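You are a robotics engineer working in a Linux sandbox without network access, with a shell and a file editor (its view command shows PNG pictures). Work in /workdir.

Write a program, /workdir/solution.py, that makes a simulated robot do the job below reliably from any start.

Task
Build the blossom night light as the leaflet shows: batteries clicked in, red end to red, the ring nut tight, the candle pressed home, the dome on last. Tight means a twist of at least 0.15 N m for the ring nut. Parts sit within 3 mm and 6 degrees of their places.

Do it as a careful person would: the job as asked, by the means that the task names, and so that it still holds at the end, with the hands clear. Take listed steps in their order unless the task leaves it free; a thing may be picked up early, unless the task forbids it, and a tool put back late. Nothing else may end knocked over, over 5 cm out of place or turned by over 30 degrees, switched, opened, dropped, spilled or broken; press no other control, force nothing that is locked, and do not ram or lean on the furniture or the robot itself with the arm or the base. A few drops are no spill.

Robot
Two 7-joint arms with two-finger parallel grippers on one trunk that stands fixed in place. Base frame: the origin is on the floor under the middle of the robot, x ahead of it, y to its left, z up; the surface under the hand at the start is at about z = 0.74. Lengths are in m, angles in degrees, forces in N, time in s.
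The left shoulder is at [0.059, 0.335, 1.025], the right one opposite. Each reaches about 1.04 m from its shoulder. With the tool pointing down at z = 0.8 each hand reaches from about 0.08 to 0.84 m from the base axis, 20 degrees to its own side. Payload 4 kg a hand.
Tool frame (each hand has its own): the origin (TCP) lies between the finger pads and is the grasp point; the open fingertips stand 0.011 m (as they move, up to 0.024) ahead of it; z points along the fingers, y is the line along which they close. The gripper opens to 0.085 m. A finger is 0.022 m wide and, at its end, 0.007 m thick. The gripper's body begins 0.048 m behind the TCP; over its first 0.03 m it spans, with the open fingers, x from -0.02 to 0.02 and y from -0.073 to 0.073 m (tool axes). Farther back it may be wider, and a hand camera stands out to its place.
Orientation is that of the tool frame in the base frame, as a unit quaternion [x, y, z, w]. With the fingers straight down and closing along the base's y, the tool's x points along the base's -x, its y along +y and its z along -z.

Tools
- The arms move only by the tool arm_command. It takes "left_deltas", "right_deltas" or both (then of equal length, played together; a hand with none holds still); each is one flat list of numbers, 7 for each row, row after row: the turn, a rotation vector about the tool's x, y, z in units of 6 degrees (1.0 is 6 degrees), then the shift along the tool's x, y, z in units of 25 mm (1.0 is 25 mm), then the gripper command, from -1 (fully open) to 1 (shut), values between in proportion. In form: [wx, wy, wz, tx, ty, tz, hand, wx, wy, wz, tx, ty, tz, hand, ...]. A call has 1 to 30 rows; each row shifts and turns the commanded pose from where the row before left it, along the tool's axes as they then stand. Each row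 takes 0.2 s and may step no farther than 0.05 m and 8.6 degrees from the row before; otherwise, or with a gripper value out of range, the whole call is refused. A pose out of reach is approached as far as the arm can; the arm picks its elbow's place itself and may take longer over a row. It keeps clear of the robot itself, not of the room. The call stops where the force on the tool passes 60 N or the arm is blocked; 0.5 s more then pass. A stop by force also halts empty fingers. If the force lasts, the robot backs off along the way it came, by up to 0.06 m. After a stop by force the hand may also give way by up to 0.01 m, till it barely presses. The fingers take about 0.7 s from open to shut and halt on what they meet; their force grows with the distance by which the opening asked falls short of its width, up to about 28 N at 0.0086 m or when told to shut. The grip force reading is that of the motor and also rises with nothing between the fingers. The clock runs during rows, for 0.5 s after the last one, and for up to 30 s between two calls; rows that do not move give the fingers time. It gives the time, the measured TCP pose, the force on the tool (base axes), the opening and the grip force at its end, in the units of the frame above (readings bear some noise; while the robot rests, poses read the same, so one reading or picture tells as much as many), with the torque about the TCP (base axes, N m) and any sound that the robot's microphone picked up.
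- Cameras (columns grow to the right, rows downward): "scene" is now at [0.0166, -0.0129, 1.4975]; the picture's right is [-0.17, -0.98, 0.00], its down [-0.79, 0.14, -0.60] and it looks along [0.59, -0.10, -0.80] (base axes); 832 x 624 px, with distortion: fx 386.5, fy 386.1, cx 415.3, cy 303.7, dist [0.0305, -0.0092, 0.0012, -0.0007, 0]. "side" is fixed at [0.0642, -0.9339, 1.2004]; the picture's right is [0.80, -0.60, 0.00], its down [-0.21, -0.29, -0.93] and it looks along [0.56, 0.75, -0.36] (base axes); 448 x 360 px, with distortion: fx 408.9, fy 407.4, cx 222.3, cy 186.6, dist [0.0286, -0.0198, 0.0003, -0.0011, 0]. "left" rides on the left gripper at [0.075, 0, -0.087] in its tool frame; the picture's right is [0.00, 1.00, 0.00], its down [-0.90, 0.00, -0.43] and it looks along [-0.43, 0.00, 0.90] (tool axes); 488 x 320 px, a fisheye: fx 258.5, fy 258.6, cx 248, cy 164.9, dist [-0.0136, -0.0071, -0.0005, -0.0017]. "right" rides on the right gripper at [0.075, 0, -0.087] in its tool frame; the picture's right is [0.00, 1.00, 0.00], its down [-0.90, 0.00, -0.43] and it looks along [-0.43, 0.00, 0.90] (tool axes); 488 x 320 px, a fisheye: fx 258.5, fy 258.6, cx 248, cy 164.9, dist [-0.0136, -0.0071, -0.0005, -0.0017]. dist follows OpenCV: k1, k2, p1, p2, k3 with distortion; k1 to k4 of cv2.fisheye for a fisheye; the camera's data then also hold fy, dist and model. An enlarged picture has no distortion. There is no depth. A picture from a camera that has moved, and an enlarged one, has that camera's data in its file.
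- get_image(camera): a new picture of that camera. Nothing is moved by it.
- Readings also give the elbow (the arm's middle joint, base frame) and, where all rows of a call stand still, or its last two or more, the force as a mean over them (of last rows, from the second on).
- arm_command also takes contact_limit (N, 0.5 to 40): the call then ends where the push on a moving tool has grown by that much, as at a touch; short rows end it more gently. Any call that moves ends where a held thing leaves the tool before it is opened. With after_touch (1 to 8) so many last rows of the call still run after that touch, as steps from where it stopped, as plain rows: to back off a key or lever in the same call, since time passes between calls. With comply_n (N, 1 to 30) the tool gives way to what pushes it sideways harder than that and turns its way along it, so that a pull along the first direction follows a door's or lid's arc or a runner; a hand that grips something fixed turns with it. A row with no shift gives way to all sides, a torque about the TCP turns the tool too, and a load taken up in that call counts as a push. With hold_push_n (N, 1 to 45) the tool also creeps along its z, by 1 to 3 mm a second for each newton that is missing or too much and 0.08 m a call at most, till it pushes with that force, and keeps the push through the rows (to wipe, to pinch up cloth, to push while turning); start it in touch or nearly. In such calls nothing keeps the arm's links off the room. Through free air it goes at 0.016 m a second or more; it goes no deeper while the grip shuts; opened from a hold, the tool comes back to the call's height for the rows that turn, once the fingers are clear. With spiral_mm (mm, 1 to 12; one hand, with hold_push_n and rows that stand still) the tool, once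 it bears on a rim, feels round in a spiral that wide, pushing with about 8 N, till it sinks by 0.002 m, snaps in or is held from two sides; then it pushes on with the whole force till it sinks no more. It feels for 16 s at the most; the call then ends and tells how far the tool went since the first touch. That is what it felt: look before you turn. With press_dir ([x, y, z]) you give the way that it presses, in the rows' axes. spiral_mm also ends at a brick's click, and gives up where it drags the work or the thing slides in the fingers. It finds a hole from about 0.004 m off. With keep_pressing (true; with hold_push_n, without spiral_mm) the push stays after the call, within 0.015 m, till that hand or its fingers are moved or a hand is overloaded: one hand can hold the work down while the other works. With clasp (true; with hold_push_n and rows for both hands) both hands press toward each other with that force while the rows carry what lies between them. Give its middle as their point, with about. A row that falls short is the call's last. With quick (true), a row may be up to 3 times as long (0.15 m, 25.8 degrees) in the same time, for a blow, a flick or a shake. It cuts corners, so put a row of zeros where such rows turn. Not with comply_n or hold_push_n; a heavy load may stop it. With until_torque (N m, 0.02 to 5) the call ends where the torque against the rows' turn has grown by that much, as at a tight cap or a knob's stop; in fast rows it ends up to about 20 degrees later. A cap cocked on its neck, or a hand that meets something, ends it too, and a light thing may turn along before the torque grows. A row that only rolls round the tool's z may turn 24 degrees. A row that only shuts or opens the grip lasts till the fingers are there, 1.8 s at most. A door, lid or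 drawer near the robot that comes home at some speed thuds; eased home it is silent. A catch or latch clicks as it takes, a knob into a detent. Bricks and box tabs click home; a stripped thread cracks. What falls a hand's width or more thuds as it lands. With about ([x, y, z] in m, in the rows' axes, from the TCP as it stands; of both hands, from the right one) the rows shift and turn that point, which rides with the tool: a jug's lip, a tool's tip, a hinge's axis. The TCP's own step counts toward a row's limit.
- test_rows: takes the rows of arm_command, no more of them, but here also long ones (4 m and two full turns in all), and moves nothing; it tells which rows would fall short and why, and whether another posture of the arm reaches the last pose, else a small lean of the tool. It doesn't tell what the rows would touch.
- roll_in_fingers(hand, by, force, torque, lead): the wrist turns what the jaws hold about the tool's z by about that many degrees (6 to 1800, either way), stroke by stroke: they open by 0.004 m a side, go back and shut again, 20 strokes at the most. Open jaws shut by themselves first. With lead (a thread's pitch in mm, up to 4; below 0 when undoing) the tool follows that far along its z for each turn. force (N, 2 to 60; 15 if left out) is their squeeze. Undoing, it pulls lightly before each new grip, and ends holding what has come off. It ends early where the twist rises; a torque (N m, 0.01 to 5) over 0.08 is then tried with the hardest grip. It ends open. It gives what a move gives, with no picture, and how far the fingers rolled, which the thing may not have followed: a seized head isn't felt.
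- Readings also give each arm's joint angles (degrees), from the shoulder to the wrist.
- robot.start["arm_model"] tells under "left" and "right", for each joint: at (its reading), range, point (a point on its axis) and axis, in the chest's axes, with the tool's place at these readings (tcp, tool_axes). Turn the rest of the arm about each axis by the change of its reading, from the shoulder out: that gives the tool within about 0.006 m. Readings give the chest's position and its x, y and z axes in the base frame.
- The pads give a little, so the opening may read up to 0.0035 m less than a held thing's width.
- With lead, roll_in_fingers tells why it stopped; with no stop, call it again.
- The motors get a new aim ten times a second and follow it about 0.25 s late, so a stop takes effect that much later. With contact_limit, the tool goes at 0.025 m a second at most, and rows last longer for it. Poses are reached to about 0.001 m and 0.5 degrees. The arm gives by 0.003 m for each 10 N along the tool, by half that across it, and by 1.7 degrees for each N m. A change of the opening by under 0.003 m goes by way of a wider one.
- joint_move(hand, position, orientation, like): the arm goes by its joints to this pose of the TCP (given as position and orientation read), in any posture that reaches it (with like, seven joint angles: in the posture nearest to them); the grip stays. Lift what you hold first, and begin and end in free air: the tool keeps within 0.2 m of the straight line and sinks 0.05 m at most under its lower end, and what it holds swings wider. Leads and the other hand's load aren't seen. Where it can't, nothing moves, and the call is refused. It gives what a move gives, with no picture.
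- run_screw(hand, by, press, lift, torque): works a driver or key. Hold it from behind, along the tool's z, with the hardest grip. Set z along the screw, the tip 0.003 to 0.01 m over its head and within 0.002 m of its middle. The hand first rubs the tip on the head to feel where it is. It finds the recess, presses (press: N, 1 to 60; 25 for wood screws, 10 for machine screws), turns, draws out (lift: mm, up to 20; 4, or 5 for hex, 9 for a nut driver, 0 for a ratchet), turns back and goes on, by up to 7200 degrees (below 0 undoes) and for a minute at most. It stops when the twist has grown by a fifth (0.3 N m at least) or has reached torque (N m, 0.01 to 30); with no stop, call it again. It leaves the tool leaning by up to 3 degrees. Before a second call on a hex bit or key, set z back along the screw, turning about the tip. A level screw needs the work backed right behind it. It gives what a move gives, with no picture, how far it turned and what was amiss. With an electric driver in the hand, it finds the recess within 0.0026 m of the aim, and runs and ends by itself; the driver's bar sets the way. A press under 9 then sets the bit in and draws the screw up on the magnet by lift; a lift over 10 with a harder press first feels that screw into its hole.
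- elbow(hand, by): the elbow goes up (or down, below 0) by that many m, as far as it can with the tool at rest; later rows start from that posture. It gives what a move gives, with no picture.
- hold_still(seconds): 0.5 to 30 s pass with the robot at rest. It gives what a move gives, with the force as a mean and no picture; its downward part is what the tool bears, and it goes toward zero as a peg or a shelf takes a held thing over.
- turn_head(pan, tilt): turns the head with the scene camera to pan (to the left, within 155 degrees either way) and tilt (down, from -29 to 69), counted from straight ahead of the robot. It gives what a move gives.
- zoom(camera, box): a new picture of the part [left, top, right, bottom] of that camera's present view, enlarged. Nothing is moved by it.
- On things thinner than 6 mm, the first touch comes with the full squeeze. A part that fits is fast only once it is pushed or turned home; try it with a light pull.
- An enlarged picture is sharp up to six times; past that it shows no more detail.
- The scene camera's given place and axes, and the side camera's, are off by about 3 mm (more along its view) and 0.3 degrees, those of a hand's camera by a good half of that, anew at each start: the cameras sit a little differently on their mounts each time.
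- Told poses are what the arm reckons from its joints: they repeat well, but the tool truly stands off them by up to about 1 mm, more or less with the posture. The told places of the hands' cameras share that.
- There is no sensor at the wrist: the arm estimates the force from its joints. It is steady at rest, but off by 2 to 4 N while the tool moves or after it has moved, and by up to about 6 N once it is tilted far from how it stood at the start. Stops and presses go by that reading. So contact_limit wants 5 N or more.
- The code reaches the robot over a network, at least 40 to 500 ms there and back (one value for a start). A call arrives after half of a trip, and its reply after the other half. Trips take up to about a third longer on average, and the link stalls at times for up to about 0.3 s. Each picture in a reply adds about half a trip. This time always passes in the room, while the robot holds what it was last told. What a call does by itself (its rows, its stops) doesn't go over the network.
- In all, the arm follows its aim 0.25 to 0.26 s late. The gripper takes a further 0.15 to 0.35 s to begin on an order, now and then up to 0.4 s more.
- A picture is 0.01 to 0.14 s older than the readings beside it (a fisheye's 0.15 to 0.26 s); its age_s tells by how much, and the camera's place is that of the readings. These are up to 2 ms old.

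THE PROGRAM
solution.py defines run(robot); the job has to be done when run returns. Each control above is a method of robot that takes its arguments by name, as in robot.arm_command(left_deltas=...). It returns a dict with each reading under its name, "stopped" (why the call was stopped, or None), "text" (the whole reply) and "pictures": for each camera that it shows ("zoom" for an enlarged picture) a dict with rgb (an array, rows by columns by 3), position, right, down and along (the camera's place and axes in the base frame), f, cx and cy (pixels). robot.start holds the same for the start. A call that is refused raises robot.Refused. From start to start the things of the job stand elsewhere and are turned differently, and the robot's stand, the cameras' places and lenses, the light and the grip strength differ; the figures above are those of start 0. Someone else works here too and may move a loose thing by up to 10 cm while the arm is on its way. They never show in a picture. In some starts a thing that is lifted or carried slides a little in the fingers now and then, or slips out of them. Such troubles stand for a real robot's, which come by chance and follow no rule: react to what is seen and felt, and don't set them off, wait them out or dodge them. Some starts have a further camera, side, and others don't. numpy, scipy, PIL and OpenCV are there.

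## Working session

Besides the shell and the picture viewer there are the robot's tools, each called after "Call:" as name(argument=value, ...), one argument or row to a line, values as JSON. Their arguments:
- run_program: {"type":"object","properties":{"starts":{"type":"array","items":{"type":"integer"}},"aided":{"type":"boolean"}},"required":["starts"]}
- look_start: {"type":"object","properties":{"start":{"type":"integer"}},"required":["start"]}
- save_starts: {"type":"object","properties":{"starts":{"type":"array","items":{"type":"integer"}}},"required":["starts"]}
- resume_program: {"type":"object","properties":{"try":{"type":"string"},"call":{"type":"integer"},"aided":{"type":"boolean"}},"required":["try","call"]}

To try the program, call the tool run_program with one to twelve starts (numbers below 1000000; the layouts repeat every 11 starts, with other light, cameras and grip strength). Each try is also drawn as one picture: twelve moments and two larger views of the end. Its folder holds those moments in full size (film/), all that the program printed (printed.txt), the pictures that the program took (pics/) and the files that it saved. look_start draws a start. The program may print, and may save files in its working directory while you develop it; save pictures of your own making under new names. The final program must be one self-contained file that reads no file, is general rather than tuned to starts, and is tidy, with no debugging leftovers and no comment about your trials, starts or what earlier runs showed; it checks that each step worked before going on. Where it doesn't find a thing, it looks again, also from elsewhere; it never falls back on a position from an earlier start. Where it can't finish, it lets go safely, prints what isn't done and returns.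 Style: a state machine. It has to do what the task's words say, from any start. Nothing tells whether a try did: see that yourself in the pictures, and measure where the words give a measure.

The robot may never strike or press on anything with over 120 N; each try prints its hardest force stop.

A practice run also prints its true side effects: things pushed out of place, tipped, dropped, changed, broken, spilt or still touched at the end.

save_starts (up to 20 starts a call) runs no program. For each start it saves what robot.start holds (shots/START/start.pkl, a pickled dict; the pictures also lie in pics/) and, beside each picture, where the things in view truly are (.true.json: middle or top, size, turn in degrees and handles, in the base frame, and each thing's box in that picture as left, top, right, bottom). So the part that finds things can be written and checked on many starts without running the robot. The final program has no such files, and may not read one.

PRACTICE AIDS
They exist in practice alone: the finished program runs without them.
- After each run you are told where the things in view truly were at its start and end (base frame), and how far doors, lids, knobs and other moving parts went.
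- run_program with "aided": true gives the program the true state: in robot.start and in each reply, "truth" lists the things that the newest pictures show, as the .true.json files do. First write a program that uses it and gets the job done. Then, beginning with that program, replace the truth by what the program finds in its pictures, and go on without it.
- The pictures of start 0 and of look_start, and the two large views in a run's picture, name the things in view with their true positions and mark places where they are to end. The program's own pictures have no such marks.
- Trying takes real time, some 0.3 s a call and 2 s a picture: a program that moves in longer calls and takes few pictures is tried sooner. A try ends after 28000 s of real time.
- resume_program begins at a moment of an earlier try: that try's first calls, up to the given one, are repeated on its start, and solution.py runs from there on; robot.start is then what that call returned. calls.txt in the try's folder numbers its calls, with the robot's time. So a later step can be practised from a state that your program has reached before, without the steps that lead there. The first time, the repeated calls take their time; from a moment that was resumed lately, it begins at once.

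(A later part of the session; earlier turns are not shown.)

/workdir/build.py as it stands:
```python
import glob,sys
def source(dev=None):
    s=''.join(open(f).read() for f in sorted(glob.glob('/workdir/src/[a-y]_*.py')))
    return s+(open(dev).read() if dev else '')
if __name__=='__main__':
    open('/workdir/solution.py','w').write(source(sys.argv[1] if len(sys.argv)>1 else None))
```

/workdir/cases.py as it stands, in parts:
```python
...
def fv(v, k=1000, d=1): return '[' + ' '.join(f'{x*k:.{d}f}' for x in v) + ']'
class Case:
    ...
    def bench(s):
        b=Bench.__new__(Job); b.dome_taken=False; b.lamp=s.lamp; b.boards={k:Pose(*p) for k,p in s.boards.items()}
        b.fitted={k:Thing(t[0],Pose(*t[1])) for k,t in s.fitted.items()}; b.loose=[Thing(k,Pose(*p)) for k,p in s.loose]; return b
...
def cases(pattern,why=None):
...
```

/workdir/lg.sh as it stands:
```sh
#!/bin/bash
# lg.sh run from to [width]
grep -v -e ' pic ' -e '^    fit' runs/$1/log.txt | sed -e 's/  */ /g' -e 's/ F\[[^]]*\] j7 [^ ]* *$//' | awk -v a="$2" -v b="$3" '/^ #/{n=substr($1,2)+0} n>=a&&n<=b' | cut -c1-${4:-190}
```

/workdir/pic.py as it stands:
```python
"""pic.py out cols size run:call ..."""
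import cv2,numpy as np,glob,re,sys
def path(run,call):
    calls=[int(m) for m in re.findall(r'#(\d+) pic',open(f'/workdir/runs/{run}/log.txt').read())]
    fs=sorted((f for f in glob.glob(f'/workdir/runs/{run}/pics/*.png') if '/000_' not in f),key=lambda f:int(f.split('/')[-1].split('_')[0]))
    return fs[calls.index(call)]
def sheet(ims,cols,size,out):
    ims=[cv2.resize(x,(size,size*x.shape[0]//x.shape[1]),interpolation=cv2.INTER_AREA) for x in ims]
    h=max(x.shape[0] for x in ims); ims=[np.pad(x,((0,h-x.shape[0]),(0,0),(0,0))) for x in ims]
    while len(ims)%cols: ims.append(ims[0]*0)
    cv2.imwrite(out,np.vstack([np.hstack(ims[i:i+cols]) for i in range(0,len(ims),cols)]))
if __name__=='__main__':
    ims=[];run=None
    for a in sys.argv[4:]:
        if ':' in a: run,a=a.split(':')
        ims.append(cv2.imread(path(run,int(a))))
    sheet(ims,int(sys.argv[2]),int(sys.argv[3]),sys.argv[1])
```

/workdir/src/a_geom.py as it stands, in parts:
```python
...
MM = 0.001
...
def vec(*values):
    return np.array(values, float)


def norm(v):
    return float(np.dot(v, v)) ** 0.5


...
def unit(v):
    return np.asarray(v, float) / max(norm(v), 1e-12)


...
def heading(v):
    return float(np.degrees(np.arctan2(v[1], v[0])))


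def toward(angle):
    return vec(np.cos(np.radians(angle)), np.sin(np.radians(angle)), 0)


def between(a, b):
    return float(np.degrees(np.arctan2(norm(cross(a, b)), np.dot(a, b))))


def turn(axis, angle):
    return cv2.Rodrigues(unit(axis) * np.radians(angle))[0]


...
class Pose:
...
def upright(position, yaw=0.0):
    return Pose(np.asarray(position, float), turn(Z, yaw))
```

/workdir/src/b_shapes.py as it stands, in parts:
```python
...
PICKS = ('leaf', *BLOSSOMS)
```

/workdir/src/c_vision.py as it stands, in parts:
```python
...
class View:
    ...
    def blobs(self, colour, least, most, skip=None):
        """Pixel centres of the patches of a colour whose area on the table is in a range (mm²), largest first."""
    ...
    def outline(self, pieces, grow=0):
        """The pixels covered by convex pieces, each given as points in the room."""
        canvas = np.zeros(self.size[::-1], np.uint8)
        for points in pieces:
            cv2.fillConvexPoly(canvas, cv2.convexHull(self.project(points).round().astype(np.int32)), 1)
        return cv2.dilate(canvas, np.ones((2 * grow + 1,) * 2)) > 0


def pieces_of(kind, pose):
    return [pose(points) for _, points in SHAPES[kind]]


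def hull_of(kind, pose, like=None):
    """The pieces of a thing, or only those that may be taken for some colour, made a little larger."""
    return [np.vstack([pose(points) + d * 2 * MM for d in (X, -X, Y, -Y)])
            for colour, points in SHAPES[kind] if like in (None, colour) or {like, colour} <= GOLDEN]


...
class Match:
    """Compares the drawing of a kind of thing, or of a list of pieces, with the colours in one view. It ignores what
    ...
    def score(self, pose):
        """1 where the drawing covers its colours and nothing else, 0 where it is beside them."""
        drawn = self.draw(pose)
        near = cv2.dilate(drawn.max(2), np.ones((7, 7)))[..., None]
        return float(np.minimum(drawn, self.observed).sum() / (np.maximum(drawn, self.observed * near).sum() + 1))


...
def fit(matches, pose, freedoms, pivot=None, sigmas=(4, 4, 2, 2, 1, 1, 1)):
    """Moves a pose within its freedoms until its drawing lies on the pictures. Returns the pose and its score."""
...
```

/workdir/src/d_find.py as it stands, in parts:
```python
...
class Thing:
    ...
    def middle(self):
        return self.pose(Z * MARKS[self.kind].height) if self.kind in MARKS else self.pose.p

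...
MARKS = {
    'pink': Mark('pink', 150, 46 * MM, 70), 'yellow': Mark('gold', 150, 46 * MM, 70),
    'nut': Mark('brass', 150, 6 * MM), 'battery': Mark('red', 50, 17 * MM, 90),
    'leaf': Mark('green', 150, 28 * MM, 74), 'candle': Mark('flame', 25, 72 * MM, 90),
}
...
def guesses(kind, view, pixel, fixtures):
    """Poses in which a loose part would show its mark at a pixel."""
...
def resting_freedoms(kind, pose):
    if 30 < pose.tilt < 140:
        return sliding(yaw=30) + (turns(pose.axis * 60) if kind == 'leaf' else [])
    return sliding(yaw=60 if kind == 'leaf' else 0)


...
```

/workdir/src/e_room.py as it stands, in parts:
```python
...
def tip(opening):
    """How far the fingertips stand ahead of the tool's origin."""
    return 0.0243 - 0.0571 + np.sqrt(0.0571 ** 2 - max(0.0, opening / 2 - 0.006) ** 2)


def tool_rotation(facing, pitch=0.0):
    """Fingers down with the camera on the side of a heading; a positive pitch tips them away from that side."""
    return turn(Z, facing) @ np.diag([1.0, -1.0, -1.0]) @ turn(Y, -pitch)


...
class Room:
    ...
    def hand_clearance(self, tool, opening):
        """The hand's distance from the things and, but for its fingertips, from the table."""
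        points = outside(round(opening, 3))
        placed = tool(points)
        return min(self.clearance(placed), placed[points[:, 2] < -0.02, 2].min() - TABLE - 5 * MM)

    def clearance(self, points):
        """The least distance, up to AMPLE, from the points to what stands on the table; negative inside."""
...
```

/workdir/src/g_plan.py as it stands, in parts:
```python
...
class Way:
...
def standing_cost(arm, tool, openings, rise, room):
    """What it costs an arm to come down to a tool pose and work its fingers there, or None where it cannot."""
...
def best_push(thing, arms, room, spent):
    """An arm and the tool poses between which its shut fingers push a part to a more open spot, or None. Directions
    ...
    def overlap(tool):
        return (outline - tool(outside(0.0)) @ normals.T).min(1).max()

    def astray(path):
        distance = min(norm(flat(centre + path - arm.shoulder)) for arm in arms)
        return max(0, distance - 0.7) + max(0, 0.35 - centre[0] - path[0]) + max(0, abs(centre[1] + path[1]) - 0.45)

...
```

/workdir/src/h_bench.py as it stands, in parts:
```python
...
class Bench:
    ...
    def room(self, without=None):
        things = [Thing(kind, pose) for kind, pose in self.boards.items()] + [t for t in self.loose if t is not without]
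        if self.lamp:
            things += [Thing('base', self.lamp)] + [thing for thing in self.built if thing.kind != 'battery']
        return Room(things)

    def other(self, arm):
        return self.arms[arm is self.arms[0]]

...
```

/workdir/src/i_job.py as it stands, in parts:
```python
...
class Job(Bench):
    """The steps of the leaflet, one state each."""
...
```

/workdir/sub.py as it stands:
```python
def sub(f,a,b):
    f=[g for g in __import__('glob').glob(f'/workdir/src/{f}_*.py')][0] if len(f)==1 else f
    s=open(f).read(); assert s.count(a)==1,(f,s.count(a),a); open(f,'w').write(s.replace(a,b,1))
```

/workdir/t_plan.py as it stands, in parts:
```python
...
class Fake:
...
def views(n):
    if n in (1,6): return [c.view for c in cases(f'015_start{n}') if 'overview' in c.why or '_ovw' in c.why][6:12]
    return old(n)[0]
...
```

View /workdir/v/a.png

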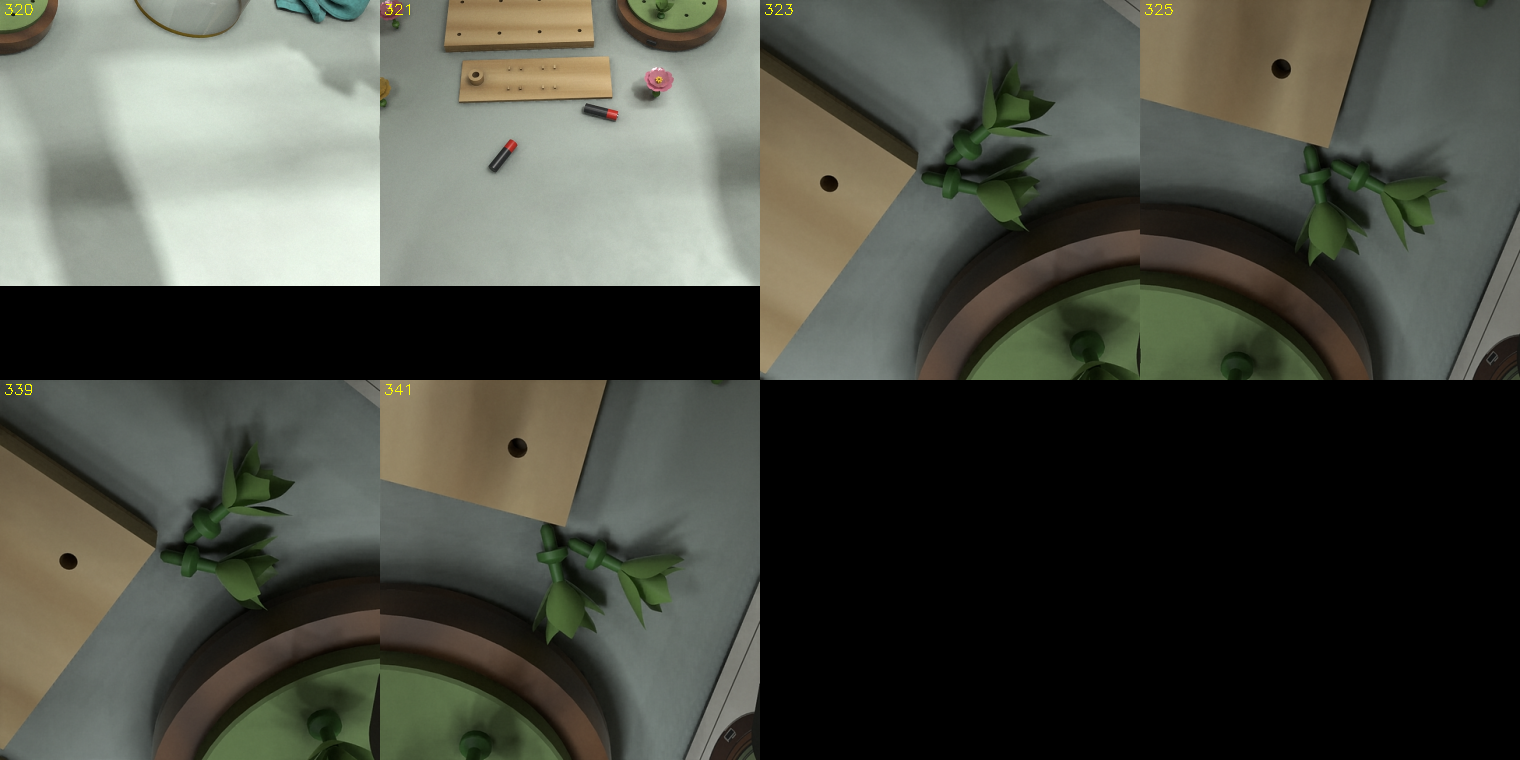

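```bash
cd /workdir && sed -n 60,260p src/d_find.py
```

```text
    spins = (0, 30, 60, 90) if kind == 'leaf' else (0,)
    rotations = [] if kind == 'battery' else [turn(Z, spin) for spin in spins]
    if mark.lean:
        rotations += [turn(Z, a) @ turn(Y, mark.lean) @ turn(Z, spin) for a in range(0, 360, 20) for spin in spins[::2]]
    if kind in PICKS:
        rotations += [turn(Y, 180) @ turn(Z, spin) for spin in spins]
    if kind in ('candle', 'nut') and 'base' in fixtures:
        at_post = fixtures['base'] + Z * (POST_TOP - (3 if kind == 'candle' else 6) * MM)
        if norm(view.at_height(pixel, at_post.p[2] + mark.height) - at_post(Z * mark.height)) < 20 * MM:
            yield at_post
    floors = {support_height(view.at_height(pixel, TABLE + h * MM), fixtures) for h in range(0, 100, 8)}
    for rotation, floor in itertools.product(rotations, floors):
        height = floor - (points @ rotation.T)[:, 2].min()
        if rotation[2, 2] > 0.99 and kind == 'candle':
            height = TABLE + SOCKET_FLOOR
        elif rotation[2, 2] > 0.99 and kind in PICKS and floor >= TABLE + RACK_TOP:
            height -= PICK_DEPTH
        centre = rotation @ Z * mark.height
        place = view.at_height(pixel, height + centre[2]) - centre
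        if len(floors) == 1 or any(support_height(place + d * 8 * MM, fixtures) == floor for d in (X, -X, Y, -Y)):
            yield Pose(place, rotation)


def resting_freedoms(kind, pose):
    if 30 < pose.tilt < 140:
        return sliding(yaw=30) + (turns(pose.axis * 60) if kind == 'leaf' else [])
    return sliding(yaw=60 if kind == 'leaf' else 0)


def identify(kind, views, overhead, pixel, fixtures, others=()):
    """The best reading of the patch of colour at a pixel of an overhead map as a part of this kind."""
    poses = list(guesses(kind, overhead, pixel, fixtures))
    if not poses:
        return Thing(kind, Pose(np.zeros(3)), 0)
    wide = [Match(kind, view, poses[0], margin=45 * MM, behind=others) for view in views]
    poses.sort(key=lambda pose: -sum(match.score(pose) for match in wide))
    found = []
    for pose in [pose for stance in range(3) for pose in [p for p in poses if round(p.tilt / 90) == stance][:2]]:
        matches = [Match(kind, view, pose, pixels=64, behind=others) for view in views]
        pivot = pose(Z * MARKS[kind].height)
        found.append(Thing(kind, *fit(matches, pose, resting_freedoms(kind, pose), pivot, (3, 2, 1, 1))))
        if found[-1].score > 0.8:
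            break
    return max(found, key=lambda thing: thing.score - 0.05 * thing.lying)


def lacks_stem(thing, view):
    """Whether a reading is that of a fallen pick whose stem does not show where it would have to."""
    return thing.kind in PICKS and thing.lying and Match(stem(25), view, thing.pose).score(thing.pose) < 0.1


def find_loose(view, fixtures, table, known, missing):
    """The loose parts of the missing kinds in an overhead map, besides the known things."""
    found, parts = [], [thing for thing in known if thing.kind in MARKS]
    skip = view.outline([piece for thing in known for piece in pieces_of(thing.kind, thing.pose)], 3) | ~table
    for alike in (('pink',), ('candle',), ('yellow', 'nut'), ('battery',), ('leaf',)):
        mark, kinds = MARKS[alike[0]], [kind for kind in alike if kind in missing]
        for _ in range(2 if kinds else 0):
            fresh = []
            for pixel in view.blobs(mark.colour, mark.least, 6000, skip):
                readings = [identify(kind, [view], view, pixel, fixtures, parts) for kind in kinds]
                thing = max(readings, key=lambda t: t.score - 0.25 * lacks_stem(t, view))
                if thing.score > 0.42 and is_free_standing(thing, fixtures) and all(
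                        norm(thing.middle - other.middle) > 12 * MM for other in found + fresh):
                    fresh.append(thing)
            found += fresh
            skip |= view.outline([piece for thing in fresh for piece in pieces_of(thing.kind, thing.pose)], 3)
            if not fresh:
                break
    return sorted(found, key=lambda thing: -thing.score)


def measure_loose(thing, views, fixtures, built):
    """A part's pose from close views of where it was last seen, and how well it fits them."""
    mark = MARKS[thing.kind]
    overhead = views[-1].overhead(thing.middle, (0.06, 0.06), 0.4 * MM)
    skip = overhead.outline([piece for other in built for piece in hull_of(other.kind, other.pose, mark.colour)])
    pixels = sorted(overhead.blobs(mark.colour, mark.least, 9000, skip),
                    key=lambda pixel: norm(pixel - np.array(overhead.size) / 2))
    found = [identify(thing.kind, views, overhead, pixel, fixtures, built) for pixel in pixels[:3]]
    found = [t for t in found if t.score > 0.4 and is_free_standing(t, fixtures)]
    if not found:
        return thing.pose, 0
    best = max(found, key=lambda t: t.score - 6 * norm(t.middle - thing.middle))
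    matches = [Match(best.kind, view, best.pose, 8 * MM, 128, behind=built) for view in views]
    freedoms = resting_freedoms(best.kind, best.pose)
    if best.kind in PICKS and not best.lying:
        freedoms += turns(X * 3, Y * 3)
    resting = fit(matches, best.pose, freedoms, best.middle, (3, 2, 1, 1, 1))
    freedoms += shifts(Z * 5 * MM) + turns(X * 8, Y * 8)
    propped = fit(matches, resting[0], freedoms, best.middle, (3, 2, 1, 1, 1))
    gain = propped[1] - resting[1] - (0.03 if best.lying and best.kind in PICKS else 0.1)
    return propped if gain > 0 and Thing(best.kind, propped[0]).lowest > TABLE - 4 * MM else resting


def settled(thing):
    """A part as it comes to rest when it is let go: a pick's stem sinks to the table."""
    excess = thing.pose.tilt - MARKS[thing.kind].lean if thing.kind in PICKS and thing.lying else 0
    return Thing(thing.kind, thing.pose.turned(turn(cross(thing.pose.axis, Z), excess), thing.middle))


def is_free_standing(thing, fixtures):
    """False for what is only printed on the leaflet or is a fitting of the base."""
    if 'leaflet' in fixtures:
        x, y, _ = fixtures['leaflet'].inverse()(thing.pose.p)
        if x > 8 * MM and abs(y) < 210 * MM:
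            return False
    return True


def table_grid(step):
    """Points on the part of the table where things can be."""
    return vec(*itertools.product(np.arange(0.3, 0.85, step), np.arange(-0.5, 0.46, step), [TABLE]))


def table_area(view):
    """The pixels of an overhead map that show the table and what stands on it."""
    grey = cv2.morphologyEx((view.mask('grey') > 0.5).astype(np.uint8), cv2.MORPH_OPEN, np.ones((9, 9)))
    contours, _ = cv2.findContours(grey, cv2.RETR_EXTERNAL, cv2.CHAIN_APPROX_SIMPLE)
    area = np.zeros_like(grey)
    cv2.fillConvexPoly(area, cv2.convexHull(max(contours, key=cv2.contourArea)), 1)
    return area > 0


def find_leaflet(view, table):
    paper = cv2.morphologyEx((blur(view.mask('paper'), 2) > 0.6).astype(np.uint8) * table, cv2.MORPH_OPEN,
                             np.ones((13, 13)))
    contours, _ = cv2.findContours(paper, cv2.RETR_EXTERNAL, cv2.CHAIN_APPROX_NONE)
    if not contours or cv2.contourArea(cv2.convexHull(max(contours, key=cv2.contourArea))) < 20000:
        return None
    edge = np.array([view.at_height(pixel, TABLE) for pixel in max(contours, key=cv2.contourArea)[::5, 0]])
    front = edge[edge[:, 0] < edge[:, 0].min() + 50 * MM]
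    pose = upright(vec(np.median(front[:, 0]), (front[:, 1].min() + front[:, 1].max()) / 2, TABLE))
    return fit([Match('leaflet', view, pose, pixels=200)], pose, sliding(50 * MM, 20))[0]


def find_boards(view, table):
    boards = {}
    for pixel in view.blobs('pine', 8000, 60000, ~table):
        _, labels = cv2.connectedComponents((view.mask('pine') > 0.5).astype(np.uint8))
        rows, columns = np.nonzero(labels)
        label = labels[rows, columns][np.argmin(np.hypot(columns - pixel[0], rows - pixel[1]))]
        corners = cv2.boxPoints(cv2.minAreaRect(np.argwhere(labels == label)[:, ::-1].astype(np.float32)))
        corners = np.array([view.at_height(corner, TABLE + REST_TOP) for corner in corners])
        short, long = sorted((corners[1] - corners[0], corners[2] - corners[1]), key=norm)
        kind = 'rack' if norm(short) > 100 * MM else 'rest'
        pose = upright(level(corners.mean(0), TABLE), wrap(heading(long) - 90, 180) + 90)
        pose, score = fit([Match(kind, view, pose, 20 * MM, 128)], pose, sliding(yaw=10))
        if score > 0.6:
            boards.setdefault(kind, pose)
    return boards


def find_ring(view, colour, table, inner, outer, height):
    """The middle of the place in an overhead map where a colour best covers a level ring."""
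    scale = view.focal / (view.pose.p[2] - height)
    offsets = np.arange(-int(outer * scale), int(outer * scale) + 1)
    radius = np.hypot(offsets, offsets[:, None]) / scale
    cover = cv2.filter2D(view.mask(colour) * table, -1, ((radius > inner) & (radius < outer)).astype(np.float32))
    return view.at_height(cv2.minMaxLoc(cover)[3], height)


def find_deck(view, table):
    middle = find_ring(view, 'lime', table, 20 * MM, 75 * MM, TABLE + DECK_TOP)
    return locate('deck', [view], upright(level(middle, TABLE)), 180)[0]


def propped_on(base, deck, eye):
    """The deck's pose as read from an eye, raised along that sight as far as it overlaps the base."""
    for height in np.arange(0, 0.06, 0.005):
        pose = deck + (eye - deck.p) * height / (eye[2] - TABLE)
        if height >= 0.4 * (0.16 - norm(flat(pose.p - base.p))):
            break
    return pose


def locate(kind, views, pose, spread, hidden=(), propped=False):
    """The pose of the base, the lamp, the deck or the rack near a given one, or None, and how well its small marks
    show. Its outline tells where it is, and the marks tell its yaw within a spread. Unless propped, it lies level."""
    freedoms = sliding() + (shifts(Z * 20 * MM) + turns(X * 10, Y * 10)) * propped
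    for _ in range(1 + 2 * propped):
        outlines = [Match(kind, view, pose, 30 * MM, 160, hidden) for view in views]
        pose, score = fit(outlines, pose, freedoms + turns(Z * 10) * (kind == 'rack'), sigmas=(8, 8, 5, 3, 2, 1))
    if score < 0.65:
        return None, 0
    marks = [Match(kind + ' marks', view, pose, 15 * MM, 200, hidden) for view in views]
    starts = [pose.turned(turn(pose.axis, a)) for a in np.arange(-spread, spread + 1, 5)]
    pose = min(starts, key=lambda start: sum(norm(match.misfit(start, 3)) for match in marks))
    pose, _ = fit(marks + outlines * (kind != 'rack'), pose, freedoms + turns(pose.axis * 20), sigmas=(5, 3, 2, 1, 1))
    return pose, max(match.score(pose) for match in marks)


def measure_deck(views, pose, hidden):
    """The pose of the loose deck from close views, whether it lies on the table or on other things, and its score."""
    resting = locate('deck', views, upright(level(pose.p, TABLE)), 180, hidden)
    propped = locate('deck', views, pose, 180, hidden, propped=True) if resting[1] < 0.7 else resting
    return propped if propped[1] > resting[1] + 0.08 else resting


def hole_pixels(view, holes):
    """Which of the holes show as clean dark spots near where they are expected, and the pixels of their middles."""
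```

```bash
cd /workdir && cat > e_edit22.py <<'EOF'
from sub import sub
sub('g', '''or None. Directions
    near the spent ones are left out."""''', '''or None. Directions
    near the spent ones come last."""''')
sub('g', '''    paths = [toward(angle) * length for angle in range(0, 360, 15) for length in (0.03, 0.06, 0.1, 0.14)
             if all(between(toward(angle), other) > 40 for other in spent)]
    paths = sorted((path for path in paths if astray(path) < astray(path * 0) + 15 * MM), key=drawback)
    for off_centre, path in itertools.product(vec(0, 12, -12, 22, -22) * MM, paths):
''', '''    paths = [toward(angle) * length for angle in range(0, 360, 15) for length in (0.03, 0.06, 0.1, 0.14)]
    paths = sorted((path for path in paths if astray(path) < astray(path * 0) + 15 * MM), key=drawback)
    pushes = itertools.product(vec(0, 12, -12, 22, -22) * MM, paths)
    for off_centre, path in sorted(pushes, key=lambda push: sum(between(push[1], way) < 40 for way in spent)):
''')
EOF
python3 e_edit22.py; cat > t_push3.py <<'EOF'
from cases import *
from t_plan import Fake
def jobof(c):
    J=Job(Fake(0)); b=c.bench(); J.lamp,J.boards,J.fitted,J.loose=b.lamp,b.boards,b.fitted,b.loose; return J
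cs=[c for c in cases('035_start29') if 'measure' in c.why and 480<c.call<505]
J=jobof(cs[-1])
t=min((t for t in J.loose if t.kind=='leaf'),key=lambda t:norm(t.middle[:2]-(.604,-.089)))
t.pose=Pose(vec(582.7,-90.2,742.1)*MM,turn(Z,3)@turn(Y,73.6))
spent=[vec(61.8,-16.6,0)*MM]
for k in range(4):
    t0=time.time(); p=best_push(t,J.arms,J.room(without=t),spent)
    print(fv(t.middle),'%.0fs'%(time.time()-t0),p and (p[0].name,'tip',fv(p[1](Z*tip(0))),'path',fv(p[2].p-p[1].p),'lean %.0f'%between(p[1].axis,-Z),'f%.0f'%heading(p[1].R[:,0])),flush=True)
    if not p: break
    spent.append(p[2].p-p[1].p); p[0].snags.append(p[1])
EOF
OMP_NUM_THREADS=1 timeout 400 python3 t_push3.py; ./lg.sh 035_start29 298 304 170; n=$(grep -n "#53[3-9]" runs/035_start29/log.txt | head -1 | cut -d: -f1); tail -n +$n runs/035_start29/log.txt | cut -c1-150 | head
```

```text
[609.5 -88.8 750.0] 4s ('right', 'tip', '[735.2 -110.9 756.2]', 'path', '[-61.8 16.6 0.0]', 'lean 52', 'f77')
[609.5 -88.8 750.0] 16s None
 #298 493s r19 [429.9 -670.4 949.8] f-40 l0 op85.3
 #299 498s l23 [573.6 -68.9 823.3] f33 l25 op0.0
 #300 501s l2 [571.7 -68.4 785.3] f33 l25 op0.0 F[0 -2 2] j7 55,51,-86/-122 cont6 
 #301 503s l4 [607.1 -79.4 788.4] f33 l25 op0.0 F[-1 -1 3] j7 51,54,-83/-113 cont8 stopped in row 3 (left hand): the force on the tool changed by as much as was asked; th
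 #302 504s l1 [604.4 -79.3 788.1] f33 l25 op0.0
 #303 506s l5 [603.6 -79.3 838.1] f33 l25 op0.0
nudged True [61.8 -16.6 0.0]
!!! Hitch('forced nudge')
=== recover at 506s call 303
 #304 508s l1 [603.7 -79.3 838.1] f33 l25 op8.1
  #533 1102s r19 [429.3 -669.9 951.1] f-40 l0 op85.3 F[-1 1 -1] j7 -5,47,40/-14  
  #534 1108s l24 [639.7 -87.0 815.4] f-12 l25 op0.0 F[-1 -2 2] j7 34,56,11/-16  
  #535 1111s l3 [639.5 -85.5 775.1] f-13 l25 op0.0 F[-1 -2 0] j7 32,59,14/-14 cont6 
  #536 1113s l2 [606.6 -78.5 775.5] f-12 l25 op0.0 F[0 -2 1] j7 33,55,16/-16 cont8 
  #537 1114s l1 [609.2 -79.7 774.7] f-12 l25 op0.0 F[-0 -2 1] j7 33,56,16/-16  
  #538 1116s l5 [609.1 -79.9 824.7] f-12 l25 op0.0 F[-1 -2 -0] j7 35,51,13/-18  
!!! Hitch('no hand can grip the leaf where it is')
=== finish at 1116s call 538
  #539 1118s l1 [609.3 -80.1 824.9] f-12 l25 op8.1 F[-1 -2 0] j7 35,51,13/-18  
  #540 1120s l6 [608.9 -79.3 885.2] f-12 l25 op8.1 F[1 -1 0] j7 36,47,8/-19  
```

```bash
cd /workdir && cat > e_edit23.py <<'EOF'
from sub import sub
sub('g', '''range(0, 360, 45), (3, 8)):''', '''range(0, 360, 45), (3, 8, 21)):''')
sub('g', '''            while overlap(start) > -4 * MM:
                start += unit(path) * -3 * MM
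            costs = (standing_cost(arm, start + step, (0,), Z * 0.03, room) for step in steps)
            if all(cost is not None and cost < 10 for cost in costs):
                return arm, start, start + (path + unit(path) * 4 * MM)
''', '''            backed = (start + unit(path) * -back for back in np.arange(0, length / 2 + 35 * MM, 3 * MM))
            start = next((tool for tool in backed if overlap(tool) < -4 * MM), None)
            costs = (standing_cost(arm, start + step, (0,), Z * 0.03, room) for step in steps)
            if start and all(cost is not None and cost < 10 for cost in costs):
                return arm, start, start + (path + unit(path) * 4 * MM)
''')
sub('g', '''        blocked = min(room.clearance(body + step) for step in steps) < min(room.clearance(body), 0) - 3 * MM
        if blocked or abs(off_centre) > np.ptp(body @ across) / 2:
''', '''        length, width = np.ptp(body @ unit(path)), np.ptp(body @ across)
        blocked = min(room.clearance(body + step) for step in steps) < min(room.clearance(body), 0) - 3 * MM
        if blocked or abs(off_centre) > width / 2:
''')
EOF
python3 e_edit23.py; export OMP_NUM_THREADS=1; (timeout 300 python3 t_push3.py > /tmp/a.txt 2>&1 & timeout 300 python3 t_push2.py > /tmp/b.txt 2>&1; wait); cat /tmp/a.txt /tmp/b.txt
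```

```text
[609.5 -88.8 750.0] 17s None
033_start27 [603.8 -77.2 798.4] h4 lamp [585.6 -99.2 740.0] 1s ('left', 'tip', '[562.6 -77.1 806.0]', 'path', '[104.0 0.0 0.0]', 'lean 25', 'f2')
033_start27 [603.8 -77.2 798.4] h4 lamp [585.6 -99.2 740.0] 20s ('left', 'tip', '[552.7 -94.1 793.0]', 'path', '[45.3 45.3 0.0]', 'lean 25', 'f43')
033_start27 [603.8 -77.2 798.4] h4 lamp [585.6 -99.2 740.0] 32s ('left', 'tip', '[635.4 -108.9 788.0]', 'path', '[-45.3 45.3 0.0]', 'lean 25', 'f-137')
021_start36 [619.7 23.6 750.0] h82 lamp [651.5 -195.9 740.0] 0s ('left', 'tip', '[622.4 -19.9 743.0]', 'path', '[0.0 144.0 0.0]', 'lean 0', 'f90')
021_start36 [619.7 23.6 750.0] h82 lamp [651.5 -195.9 740.0] 0s ('left', 'tip', '[631.7 53.9 761.0]', 'path', '[-8.8 -32.8 0.0]', 'lean 0', 'f-105')
021_start36 [619.7 23.6 750.0] h82 lamp [651.5 -195.9 740.0] 0s ('left', 'tip', '[622.4 -19.9 743.0]', 'path', '[0.0 144.0 0.0]', 'lean 0', 'f90')
021_start37 [892.4 17.9 747.2] h-171 lamp [576.7 -201.5 740.0] 62s None
021_start39 [570.7 4.0 750.5] h-171 lamp [612.2 -89.4 740.0] 9s ('left', 'tip', '[647.1 8.0 743.0]', 'path', '[-32.8 8.8 0.0]', 'lean 0', 'f-105')
021_start39 [570.7 4.0 750.5] h-171 lamp [612.2 -89.4 740.0] 10s ('left', 'tip', '[647.1 8.0 743.0]', 'path', '[-32.8 8.8 0.0]', 'lean 0', 'f-105')
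021_start39 [570.7 4.0 750.5] h-171 lamp [612.2 -89.4 740.0] 10s ('left', 'tip', '[647.1 8.0 743.0]', 'path', '[-32.8 8.8 0.0]', 'lean 0', 'f-105')
021_start40 [597.5 -227.0 761.2] h-8 lamp [578.2 -187.6 740.0] 16s None
```

```bash
cd /workdir && cat > t_push4.py <<'EOF'
from cases import *
from t_plan import Fake
def jobof(c):
    J=Job(Fake(0)); b=c.bench(); J.lamp,J.boards,J.fitted,J.loose=b.lamp,b.boards,b.fitted,b.loose; return J
cs=[c for c in cases('035_start29') if 'measure' in c.why and 480<c.call<505]
J=jobof(cs[-1])
t=min((t for t in J.loose if t.kind=='leaf'),key=lambda t:norm(t.middle[:2]-(.604,-.089)))
t.pose=Pose(vec(582.7,-90.2,742.1)*MM,turn(Z,3)@turn(Y,73.6))
room=J.room(without=t); body=np.vstack(pieces_of('leaf',t.pose))
print('lamp',fv(J.lamp.p),[(x.kind,fv(x.middle,d=0)) for x in J.built if x.kind in PICKS],[(x.kind,fv(x.middle,d=0)) for x in J.loose])
print('clear now',room.clearance(body), fv(body.min(0)),fv(body.max(0)))
for a in range(0,360,15):
    r=[min(room.clearance(body+toward(a)*l*k) for k in np.arange(0,1.01,.125))*1000 for l in (.03,.06)]
    if max(r)>-12: print(a,np.round(r,1))
for h in (3,8,21):
  for lean in (0,25,40):
    best=[]
    for az in range(0,360,30):
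      for f in range(0,360,45):
        R=turn(toward(az-90),-lean)@tool_rotation(f)
        c=min(room.hand_clearance(Pose(vec(x,-90-(x-600)*.26,741+h+lean/5)*MM-R@Z*tip(0),R),0) for x in (590,600,610,620))
        best.append((round(c*1000,1),az,f))
    print(h,lean,sorted(best)[-3:])
EOF
OMP_NUM_THREADS=1 timeout 300 python3 t_push4.py
```

```text
lamp [580.8 -182.6 740.0] [('leaf', '[599 -132 798]'), ('leaf', '[530 -165 798]'), ('leaf', '[563 -233 798]')] [('dome', '[693 -513 740]'), ('pink', '[420 17 786]'), ('yellow', '[677 194 786]'), ('pink', '[716 -54 786]'), ('yellow', '[727 -212 786]'), ('battery', '[802 71 747]'), ('battery', '[858 83 747]'), ('leaf', '[610 -89 750]')]
clear now -0.0016477366484826533 [582.3 -102.5 737.8] [626.8 -74.0 764.5]
0 [-1.6 -1.6]
15 [-4.  -8.5]
30 [ -8.5 -17.2]
45 [-11.8 -20.2]
135 [-8.5 -8.5]
150 [-6.7 -6.1]
165 [-2.5 -2.5]
180 [-8.5 -8.7]
330 [ -9.4 -10.2]
345 [-2.3 -2.2]
3 0 [(-8.5, 300, 270), (-8.5, 330, 90), (-8.5, 330, 270)]
3 25 [(-4.7, 30, 180), (-4.5, 60, 0), (-4.5, 60, 180)]
3 40 [(-3.4, 30, 180), (-2.9, 60, 0), (-2.9, 60, 180)]
8 0 [(-7.6, 300, 180), (-7.6, 330, 0), (-7.6, 330, 180)]
8 25 [(-4.7, 30, 180), (-4.5, 60, 0), (-4.5, 60, 180)]
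8 40 [(-3.4, 30, 180), (-2.9, 60, 0), (-2.9, 60, 180)]
21 0 [(-5.5, 300, 180), (-5.5, 330, 0), (-5.5, 330, 180)]
21 25 [(-0.6, 60, 270), (-0.1, 90, 135), (-0.1, 90, 315)]
21 40 [(2.4, 90, 270), (2.9, 60, 45), (2.9, 60, 225)]
```

```bash
cd /workdir && python3 - <<'EOF'
from sub import sub
sub('g','(0, 25, 40, 52), (0, 35, -35), arms','(0, 25, 40, 52), (0, 35, -35, 70, -70), arms')
EOF
export OMP_NUM_THREADS=1; (timeout 200 python3 t_push3.py > /tmp/a.txt 2>&1 & timeout 200 python3 t_push2.py > /tmp/b.txt 2>&1; wait); cat /tmp/a.txt /tmp/b.txt
```

```text
[609.5 -88.8 750.0] 1s ('left', 'tip', '[636.4 -96.8 766.8]', 'path', '[-61.8 16.6 0.0]', 'lean 40', 'f-104')
[609.5 -88.8 750.0] 2s ('left', 'tip', '[590.1 -84.4 766.8]', 'path', '[61.8 -16.6 0.0]', 'lean 40', 'f-16')
[609.5 -88.8 750.0] 1s ('left', 'tip', '[636.4 -96.8 766.8]', 'path', '[-61.8 16.6 0.0]', 'lean 40', 'f76')
[609.5 -88.8 750.0] 7s ('left', 'tip', '[642.2 -98.4 753.8]', 'path', '[-32.8 8.8 0.0]', 'lean 40', 'f-16')
033_start27 [603.8 -77.2 798.4] h4 lamp [585.6 -99.2 740.0] 2s ('left', 'tip', '[562.6 -77.1 806.0]', 'path', '[104.0 0.0 0.0]', 'lean 25', 'f2')
033_start27 [603.8 -77.2 798.4] h4 lamp [585.6 -99.2 740.0] 9s ('left', 'tip', '[623.0 -98.1 806.0]', 'path', '[-90.1 52.0 0.0]', 'lean 25', 'f-29')
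033_start27 [603.8 -77.2 798.4] h4 lamp [585.6 -99.2 740.0] 22s ('left', 'tip', '[552.7 -94.1 793.0]', 'path', '[45.3 45.3 0.0]', 'lean 25', 'f43')
021_start36 [619.7 23.6 750.0] h82 lamp [651.5 -195.9 740.0] 0s ('left', 'tip', '[622.4 -19.9 743.0]', 'path', '[0.0 144.0 0.0]', 'lean 0', 'f90')
021_start36 [619.7 23.6 750.0] h82 lamp [651.5 -195.9 740.0] 0s ('left', 'tip', '[631.7 53.9 761.0]', 'path', '[-8.8 -32.8 0.0]', 'lean 0', 'f-105')
021_start36 [619.7 23.6 750.0] h82 lamp [651.5 -195.9 740.0] 0s ('left', 'tip', '[622.4 -19.9 743.0]', 'path', '[0.0 144.0 0.0]', 'lean 0', 'f90')
021_start37 [892.4 17.9 747.2] h-171 lamp [576.7 -201.5 740.0] 67s None
021_start39 [570.7 4.0 750.5] h-171 lamp [612.2 -89.4 740.0] 0s ('left', 'tip', '[648.7 9.6 748.0]', 'path', '[-144.0 0.0 0.0]', 'lean 25', 'f-1')
021_start39 [570.7 4.0 750.5] h-171 lamp [612.2 -89.4 740.0] 1s ('left', 'tip', '[648.7 9.6 748.0]', 'path', '[-144.0 0.0 0.0]', 'lean 25', 'f-1')
021_start39 [570.7 4.0 750.5] h-171 lamp [612.2 -89.4 740.0] 1s ('left', 'tip', '[648.7 9.6 748.0]', 'path', '[-144.0 0.0 0.0]', 'lean 25', 'f-1')
021_start40 [597.5 -227.0 761.2] h-8 lamp [578.2 -187.6 740.0] 8s ('right', 'tip', '[549.9 -227.6 772.4]', 'path', '[29.4 17.0 0.0]', 'lean 52', 'f168')
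021_start40 [597.5 -227.0 761.2] h-8 lamp [578.2 -187.6 740.0] 17s ('right', 'tip', '[555.0 -230.4 770.0]', 'path', '[8.8 32.8 0.0]', 'lean 40', 'f-13')
021_start40 [597.5 -227.0 761.2] h-8 lamp [578.2 -187.6 740.0] 16s ('right', 'tip', '[549.9 -227.6 772.4]', 'path', '[29.4 17.0 0.0]', 'lean 52', 'f168')
```

```bash
cd /workdir && cat > t_pair.py <<'EOF'
from cases import *
import cases as C
cs=[c for c in cases('035_start22') if 'two_views' in c.why and c.call>320]
for a,b in list(zip(cs[::2],cs[1::2]))[:7]:
    B=b.bench(); views=[a.view,b.view]
    t=Thing('leaf',upright(vec(.697,-.077,.74)))
    mark=MARKS['leaf']; built=[o for o in B.built if o.kind in MARKS]
    overhead=views[-1].overhead(t.middle,(.06,.06),.4*MM)
    skip = overhead.outline([piece for other in built for piece in hull_of(other.kind, other.pose, mark.colour)])
    pixels=sorted(overhead.blobs(mark.colour,mark.least,9000,skip),key=lambda p:norm(p-np.array(overhead.size)/2))
    out=[]
    for pixel in pixels[:3]:
        poses=list(guesses('leaf',overhead,pixel,B.fixtures))
        wide=[Match('leaf',v,poses[0],margin=45*MM,behind=built) for v in views]
        poses.sort(key=lambda pose:-sum(m.score(pose) for m in wide))
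        for pose in [pose for st in range(3) for pose in [p for p in poses if round(p.tilt/90)==st][:2]]:
            ms=[Match('leaf',v,pose,pixels=64,behind=built) for v in views]
            p,s=fit(ms,pose,resting_freedoms('leaf',pose),pose(Z*mark.height),(3,2,1,1))
            out.append(f'{fv(p(Z*.022)[:2],d=0)}t{p.tilt:.0f}h{heading(p.axis):.0f}:{s:.2f}')
    print(b.call,len(pixels),*out)
print([ (fv(t['centre']),t['tilt']) for t in b.truth if t['name']=='leaf pick'])
EOF
OMP_NUM_THREADS=1 timeout 200 python3 t_pair.py
```

```text
325 1 [700 -76]t0h0:0.41 [700 -76]t0h0:0.42 [707 -84]t74h-161:0.40 [700 -91]t76h65:0.39 [696 -85]t180h1:0.45 [697 -85]t180h29:0.43
341 1 [701 -77]t0h0:0.40 [700 -80]t0h0:0.37 [701 -91]t77h64:0.39 [707 -86]t74h-158:0.42 [697 -86]t180h-3:0.43 [697 -86]t180h24:0.42
364 1 [703 -93]t0h0:0.44 [703 -93]t0h0:0.43 [706 -85]t74h-148:0.39 [705 -84]t73h-147:0.38 [695 -86]t180h-12:0.43 [694 -92]t180h29:0.44
382 1 [704 -92]t0h0:0.43 [703 -92]t0h0:0.42 [703 -88]t79h50:0.37 [701 -87]t76h52:0.37 [696 -85]t180h11:0.43 [696 -85]t180h-21:0.43
399 1 [705 -98]t0h0:0.47 [703 -100]t0h0:0.46 [704 -104]t75h44:0.41 [702 -104]t74h45:0.39 [696 -87]t180h-9:0.44 [696 -93]t180h11:0.51
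403 1 [707 -83]t0h0:0.34 [706 -83]t0h0:0.35 [707 -86]t74h-151:0.41 [703 -89]t76h51:0.38 [701 -83]t180h16:0.37 [701 -83]t180h-9:0.37
428 1 [706 -85]t0h0:0.41 [706 -84]t0h0:0.41 [707 -85]t73h-148:0.40 [703 -89]t79h50:0.41 [701 -85]t180h-4:0.40 [701 -85]t180h23:0.40
[('[688.0 -88.0 749.0]', 74), ('[672.0 -146.0 792.0]', 0), ('[708.0 -77.0 749.0]', 74), ('[600.0 -170.0 792.0]', 0)]
```

```bash
cd /workdir && python3 build.py && diff -r src_031 src; awk 'length>120' solution.py | wc -l; python3 -m pyflakes solution.py 2>&1 | head; grep -n "log(\|truth\|open(" solution.py | head; cp -r src src_036; OMP_NUM_THREADS=1 timeout 200 python3 t_ondeck.py 5 12 | tail -4
```

```text
diff -r src_031/g_plan.py src/g_plan.py
185,186c185,187
< def best_push(thing, arms, room):
<     """An arm and the tool poses between which its shut fingers push a part to a more open spot, or None."""
---
> def best_push(thing, arms, room, spent):
>     """An arm and the tool poses between which its shut fingers push a part to a more open spot, or None. Directions
>     near the spent ones come last."""
190a192,193
>     normals = np.array([Z] + [turn(toward(angle), tilt) @ Z for angle in range(0, 360, 15) for tilt in (30, 60, 90)])
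>     outline = (body @ normals.T).max(0)
192c195,198
<     def drawback(path):
---
>     def overlap(tool):
>         return (outline - tool(outside(0.0)) @ normals.T).min(1).max()
> 
>     def astray(path):
194,195c200,203
<         astray = max(0, distance - 0.7) + max(0, 0.35 - centre[0] - path[0]) + max(0, abs(centre[1] + path[1]) - 0.45)
<         return astray + 0.05 * norm(path) - room.clearance(hand + path) - room.clearance(around + path) / 2
---
>         return max(0, distance - 0.7) + max(0, 0.35 - centre[0] - path[0]) + max(0, abs(centre[1] + path[1]) - 0.45)
> 
>     def drawback(path):
>         return astray(path) + 0.05 * norm(path) - room.clearance(hand + path) - room.clearance(around + path) / 2
198,201c206,212
<     itself = Room([thing])
<     for path in sorted(paths, key=drawback):
<         steps = np.outer(np.arange(0, 1.01, 0.125), path)
<         if min(room.clearance(body + step) for step in steps) < min(room.clearance(body), 0) - 3 * MM:
---
>     paths = sorted((path for path in paths if astray(path) < astray(path * 0) + 15 * MM), key=drawback)
>     pushes = itertools.product(vec(0, 12, -12, 22, -22) * MM, paths)
>     for off_centre, path in sorted(pushes, key=lambda push: sum(between(push[1], way) < 40 for way in spent)):
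>         steps, across = np.outer(np.arange(0, 1.01, 0.125), path), cross(Z, unit(path))
>         length, width = np.ptp(body @ unit(path)), np.ptp(body @ across)
>         blocked = min(room.clearance(body + step) for step in steps) < min(room.clearance(body), 0) - 3 * MM
>         if blocked or abs(off_centre) > width / 2:
204c215
<                 (0, 25, 40, 52), (0, 35, -35), arms, range(0, 360, 45), (3, 8)):
---
>                 (0, 25, 40, 52), (0, 35, -35, 70, -70), arms, range(0, 360, 45), (3, 8, 21)):
207,208c218,220
<             start = Pose(level(centre, body[:, 2].min() + (height + lean / 5) * MM) - rotation @ Z * tip(0), rotation)
<             if (aside and not lean) or arm.comfort(start) is None:
---
>             aim = level(centre + across * off_centre, body[:, 2].min() + (height + lean / 5) * MM)
>             start = Pose(aim - rotation @ Z * tip(0), rotation)
>             if (aside and not lean) or arm.comfort(start) is None or overlap(start) < 2 * MM:
210,211c222,223
<             while itself.clearance(start(outside(0.0))) < 3 * MM:
<                 start += unit(path) * -3 * MM
---
>             backed = (start + unit(path) * -back for back in np.arange(0, length / 2 + 35 * MM, 3 * MM))
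>             start = next((tool for tool in backed if overlap(tool) < -4 * MM), None)
213,214c225,226
<             if all(cost is not None and cost < 10 for cost in costs):
<                 return arm, start, start + (path + unit(path) * 3 * MM)
---
>             if start and all(cost is not None and cost < 10 for cost in costs):
>                 return arm, start, start + (path + unit(path) * 4 * MM)
diff -r src_031/i_job.py src/i_job.py
36a37
>         self.pushes = []  # where parts lay when they were pushed, and which way
128,130c129,131
<         choices = (sorted(self.free_spots(radius), key=lambda spot: norm(spot - handy)) for radius in radii)
<         for spot in itertools.chain.from_iterable(choices):
<             facing = heading(spot - arm.shoulder) - heading(arm.pose.R[:, 0])
---
>         spots = [spot for radius in radii for spot in sorted(self.free_spots(radius), key=lambda s: norm(s - handy))]
>         for spot, aside in itertools.product(spots, (0, 65, -65, 130, -130)):
>             facing = heading(spot - arm.shoulder) + aside - heading(arm.pose.R[:, 0])
244c245,246
<         push = best_push(thing, self.arms, self.room(without=thing))
---
>         spent = [way for middle, way in self.pushes if norm(middle - thing.middle) < 10 * MM]
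>         push = best_push(thing, self.arms, self.room(without=thing), spent)
246a249
>             self.pushes.append((thing.middle, end.p - start.p))
0
python3.13: No module named pyflakes
pink r39 a93 rel-43 near25 grip c1 w40 l0 0s
leaf r30 a334 rel96 near19 push [0 -144 0] rel-64 lean 40 1s
leaf r42 a265 rel-122 near23 grip c31 w12 l0 0s
pink r47 a123 rel12 near24 grip c1 w40 l8 0s
```

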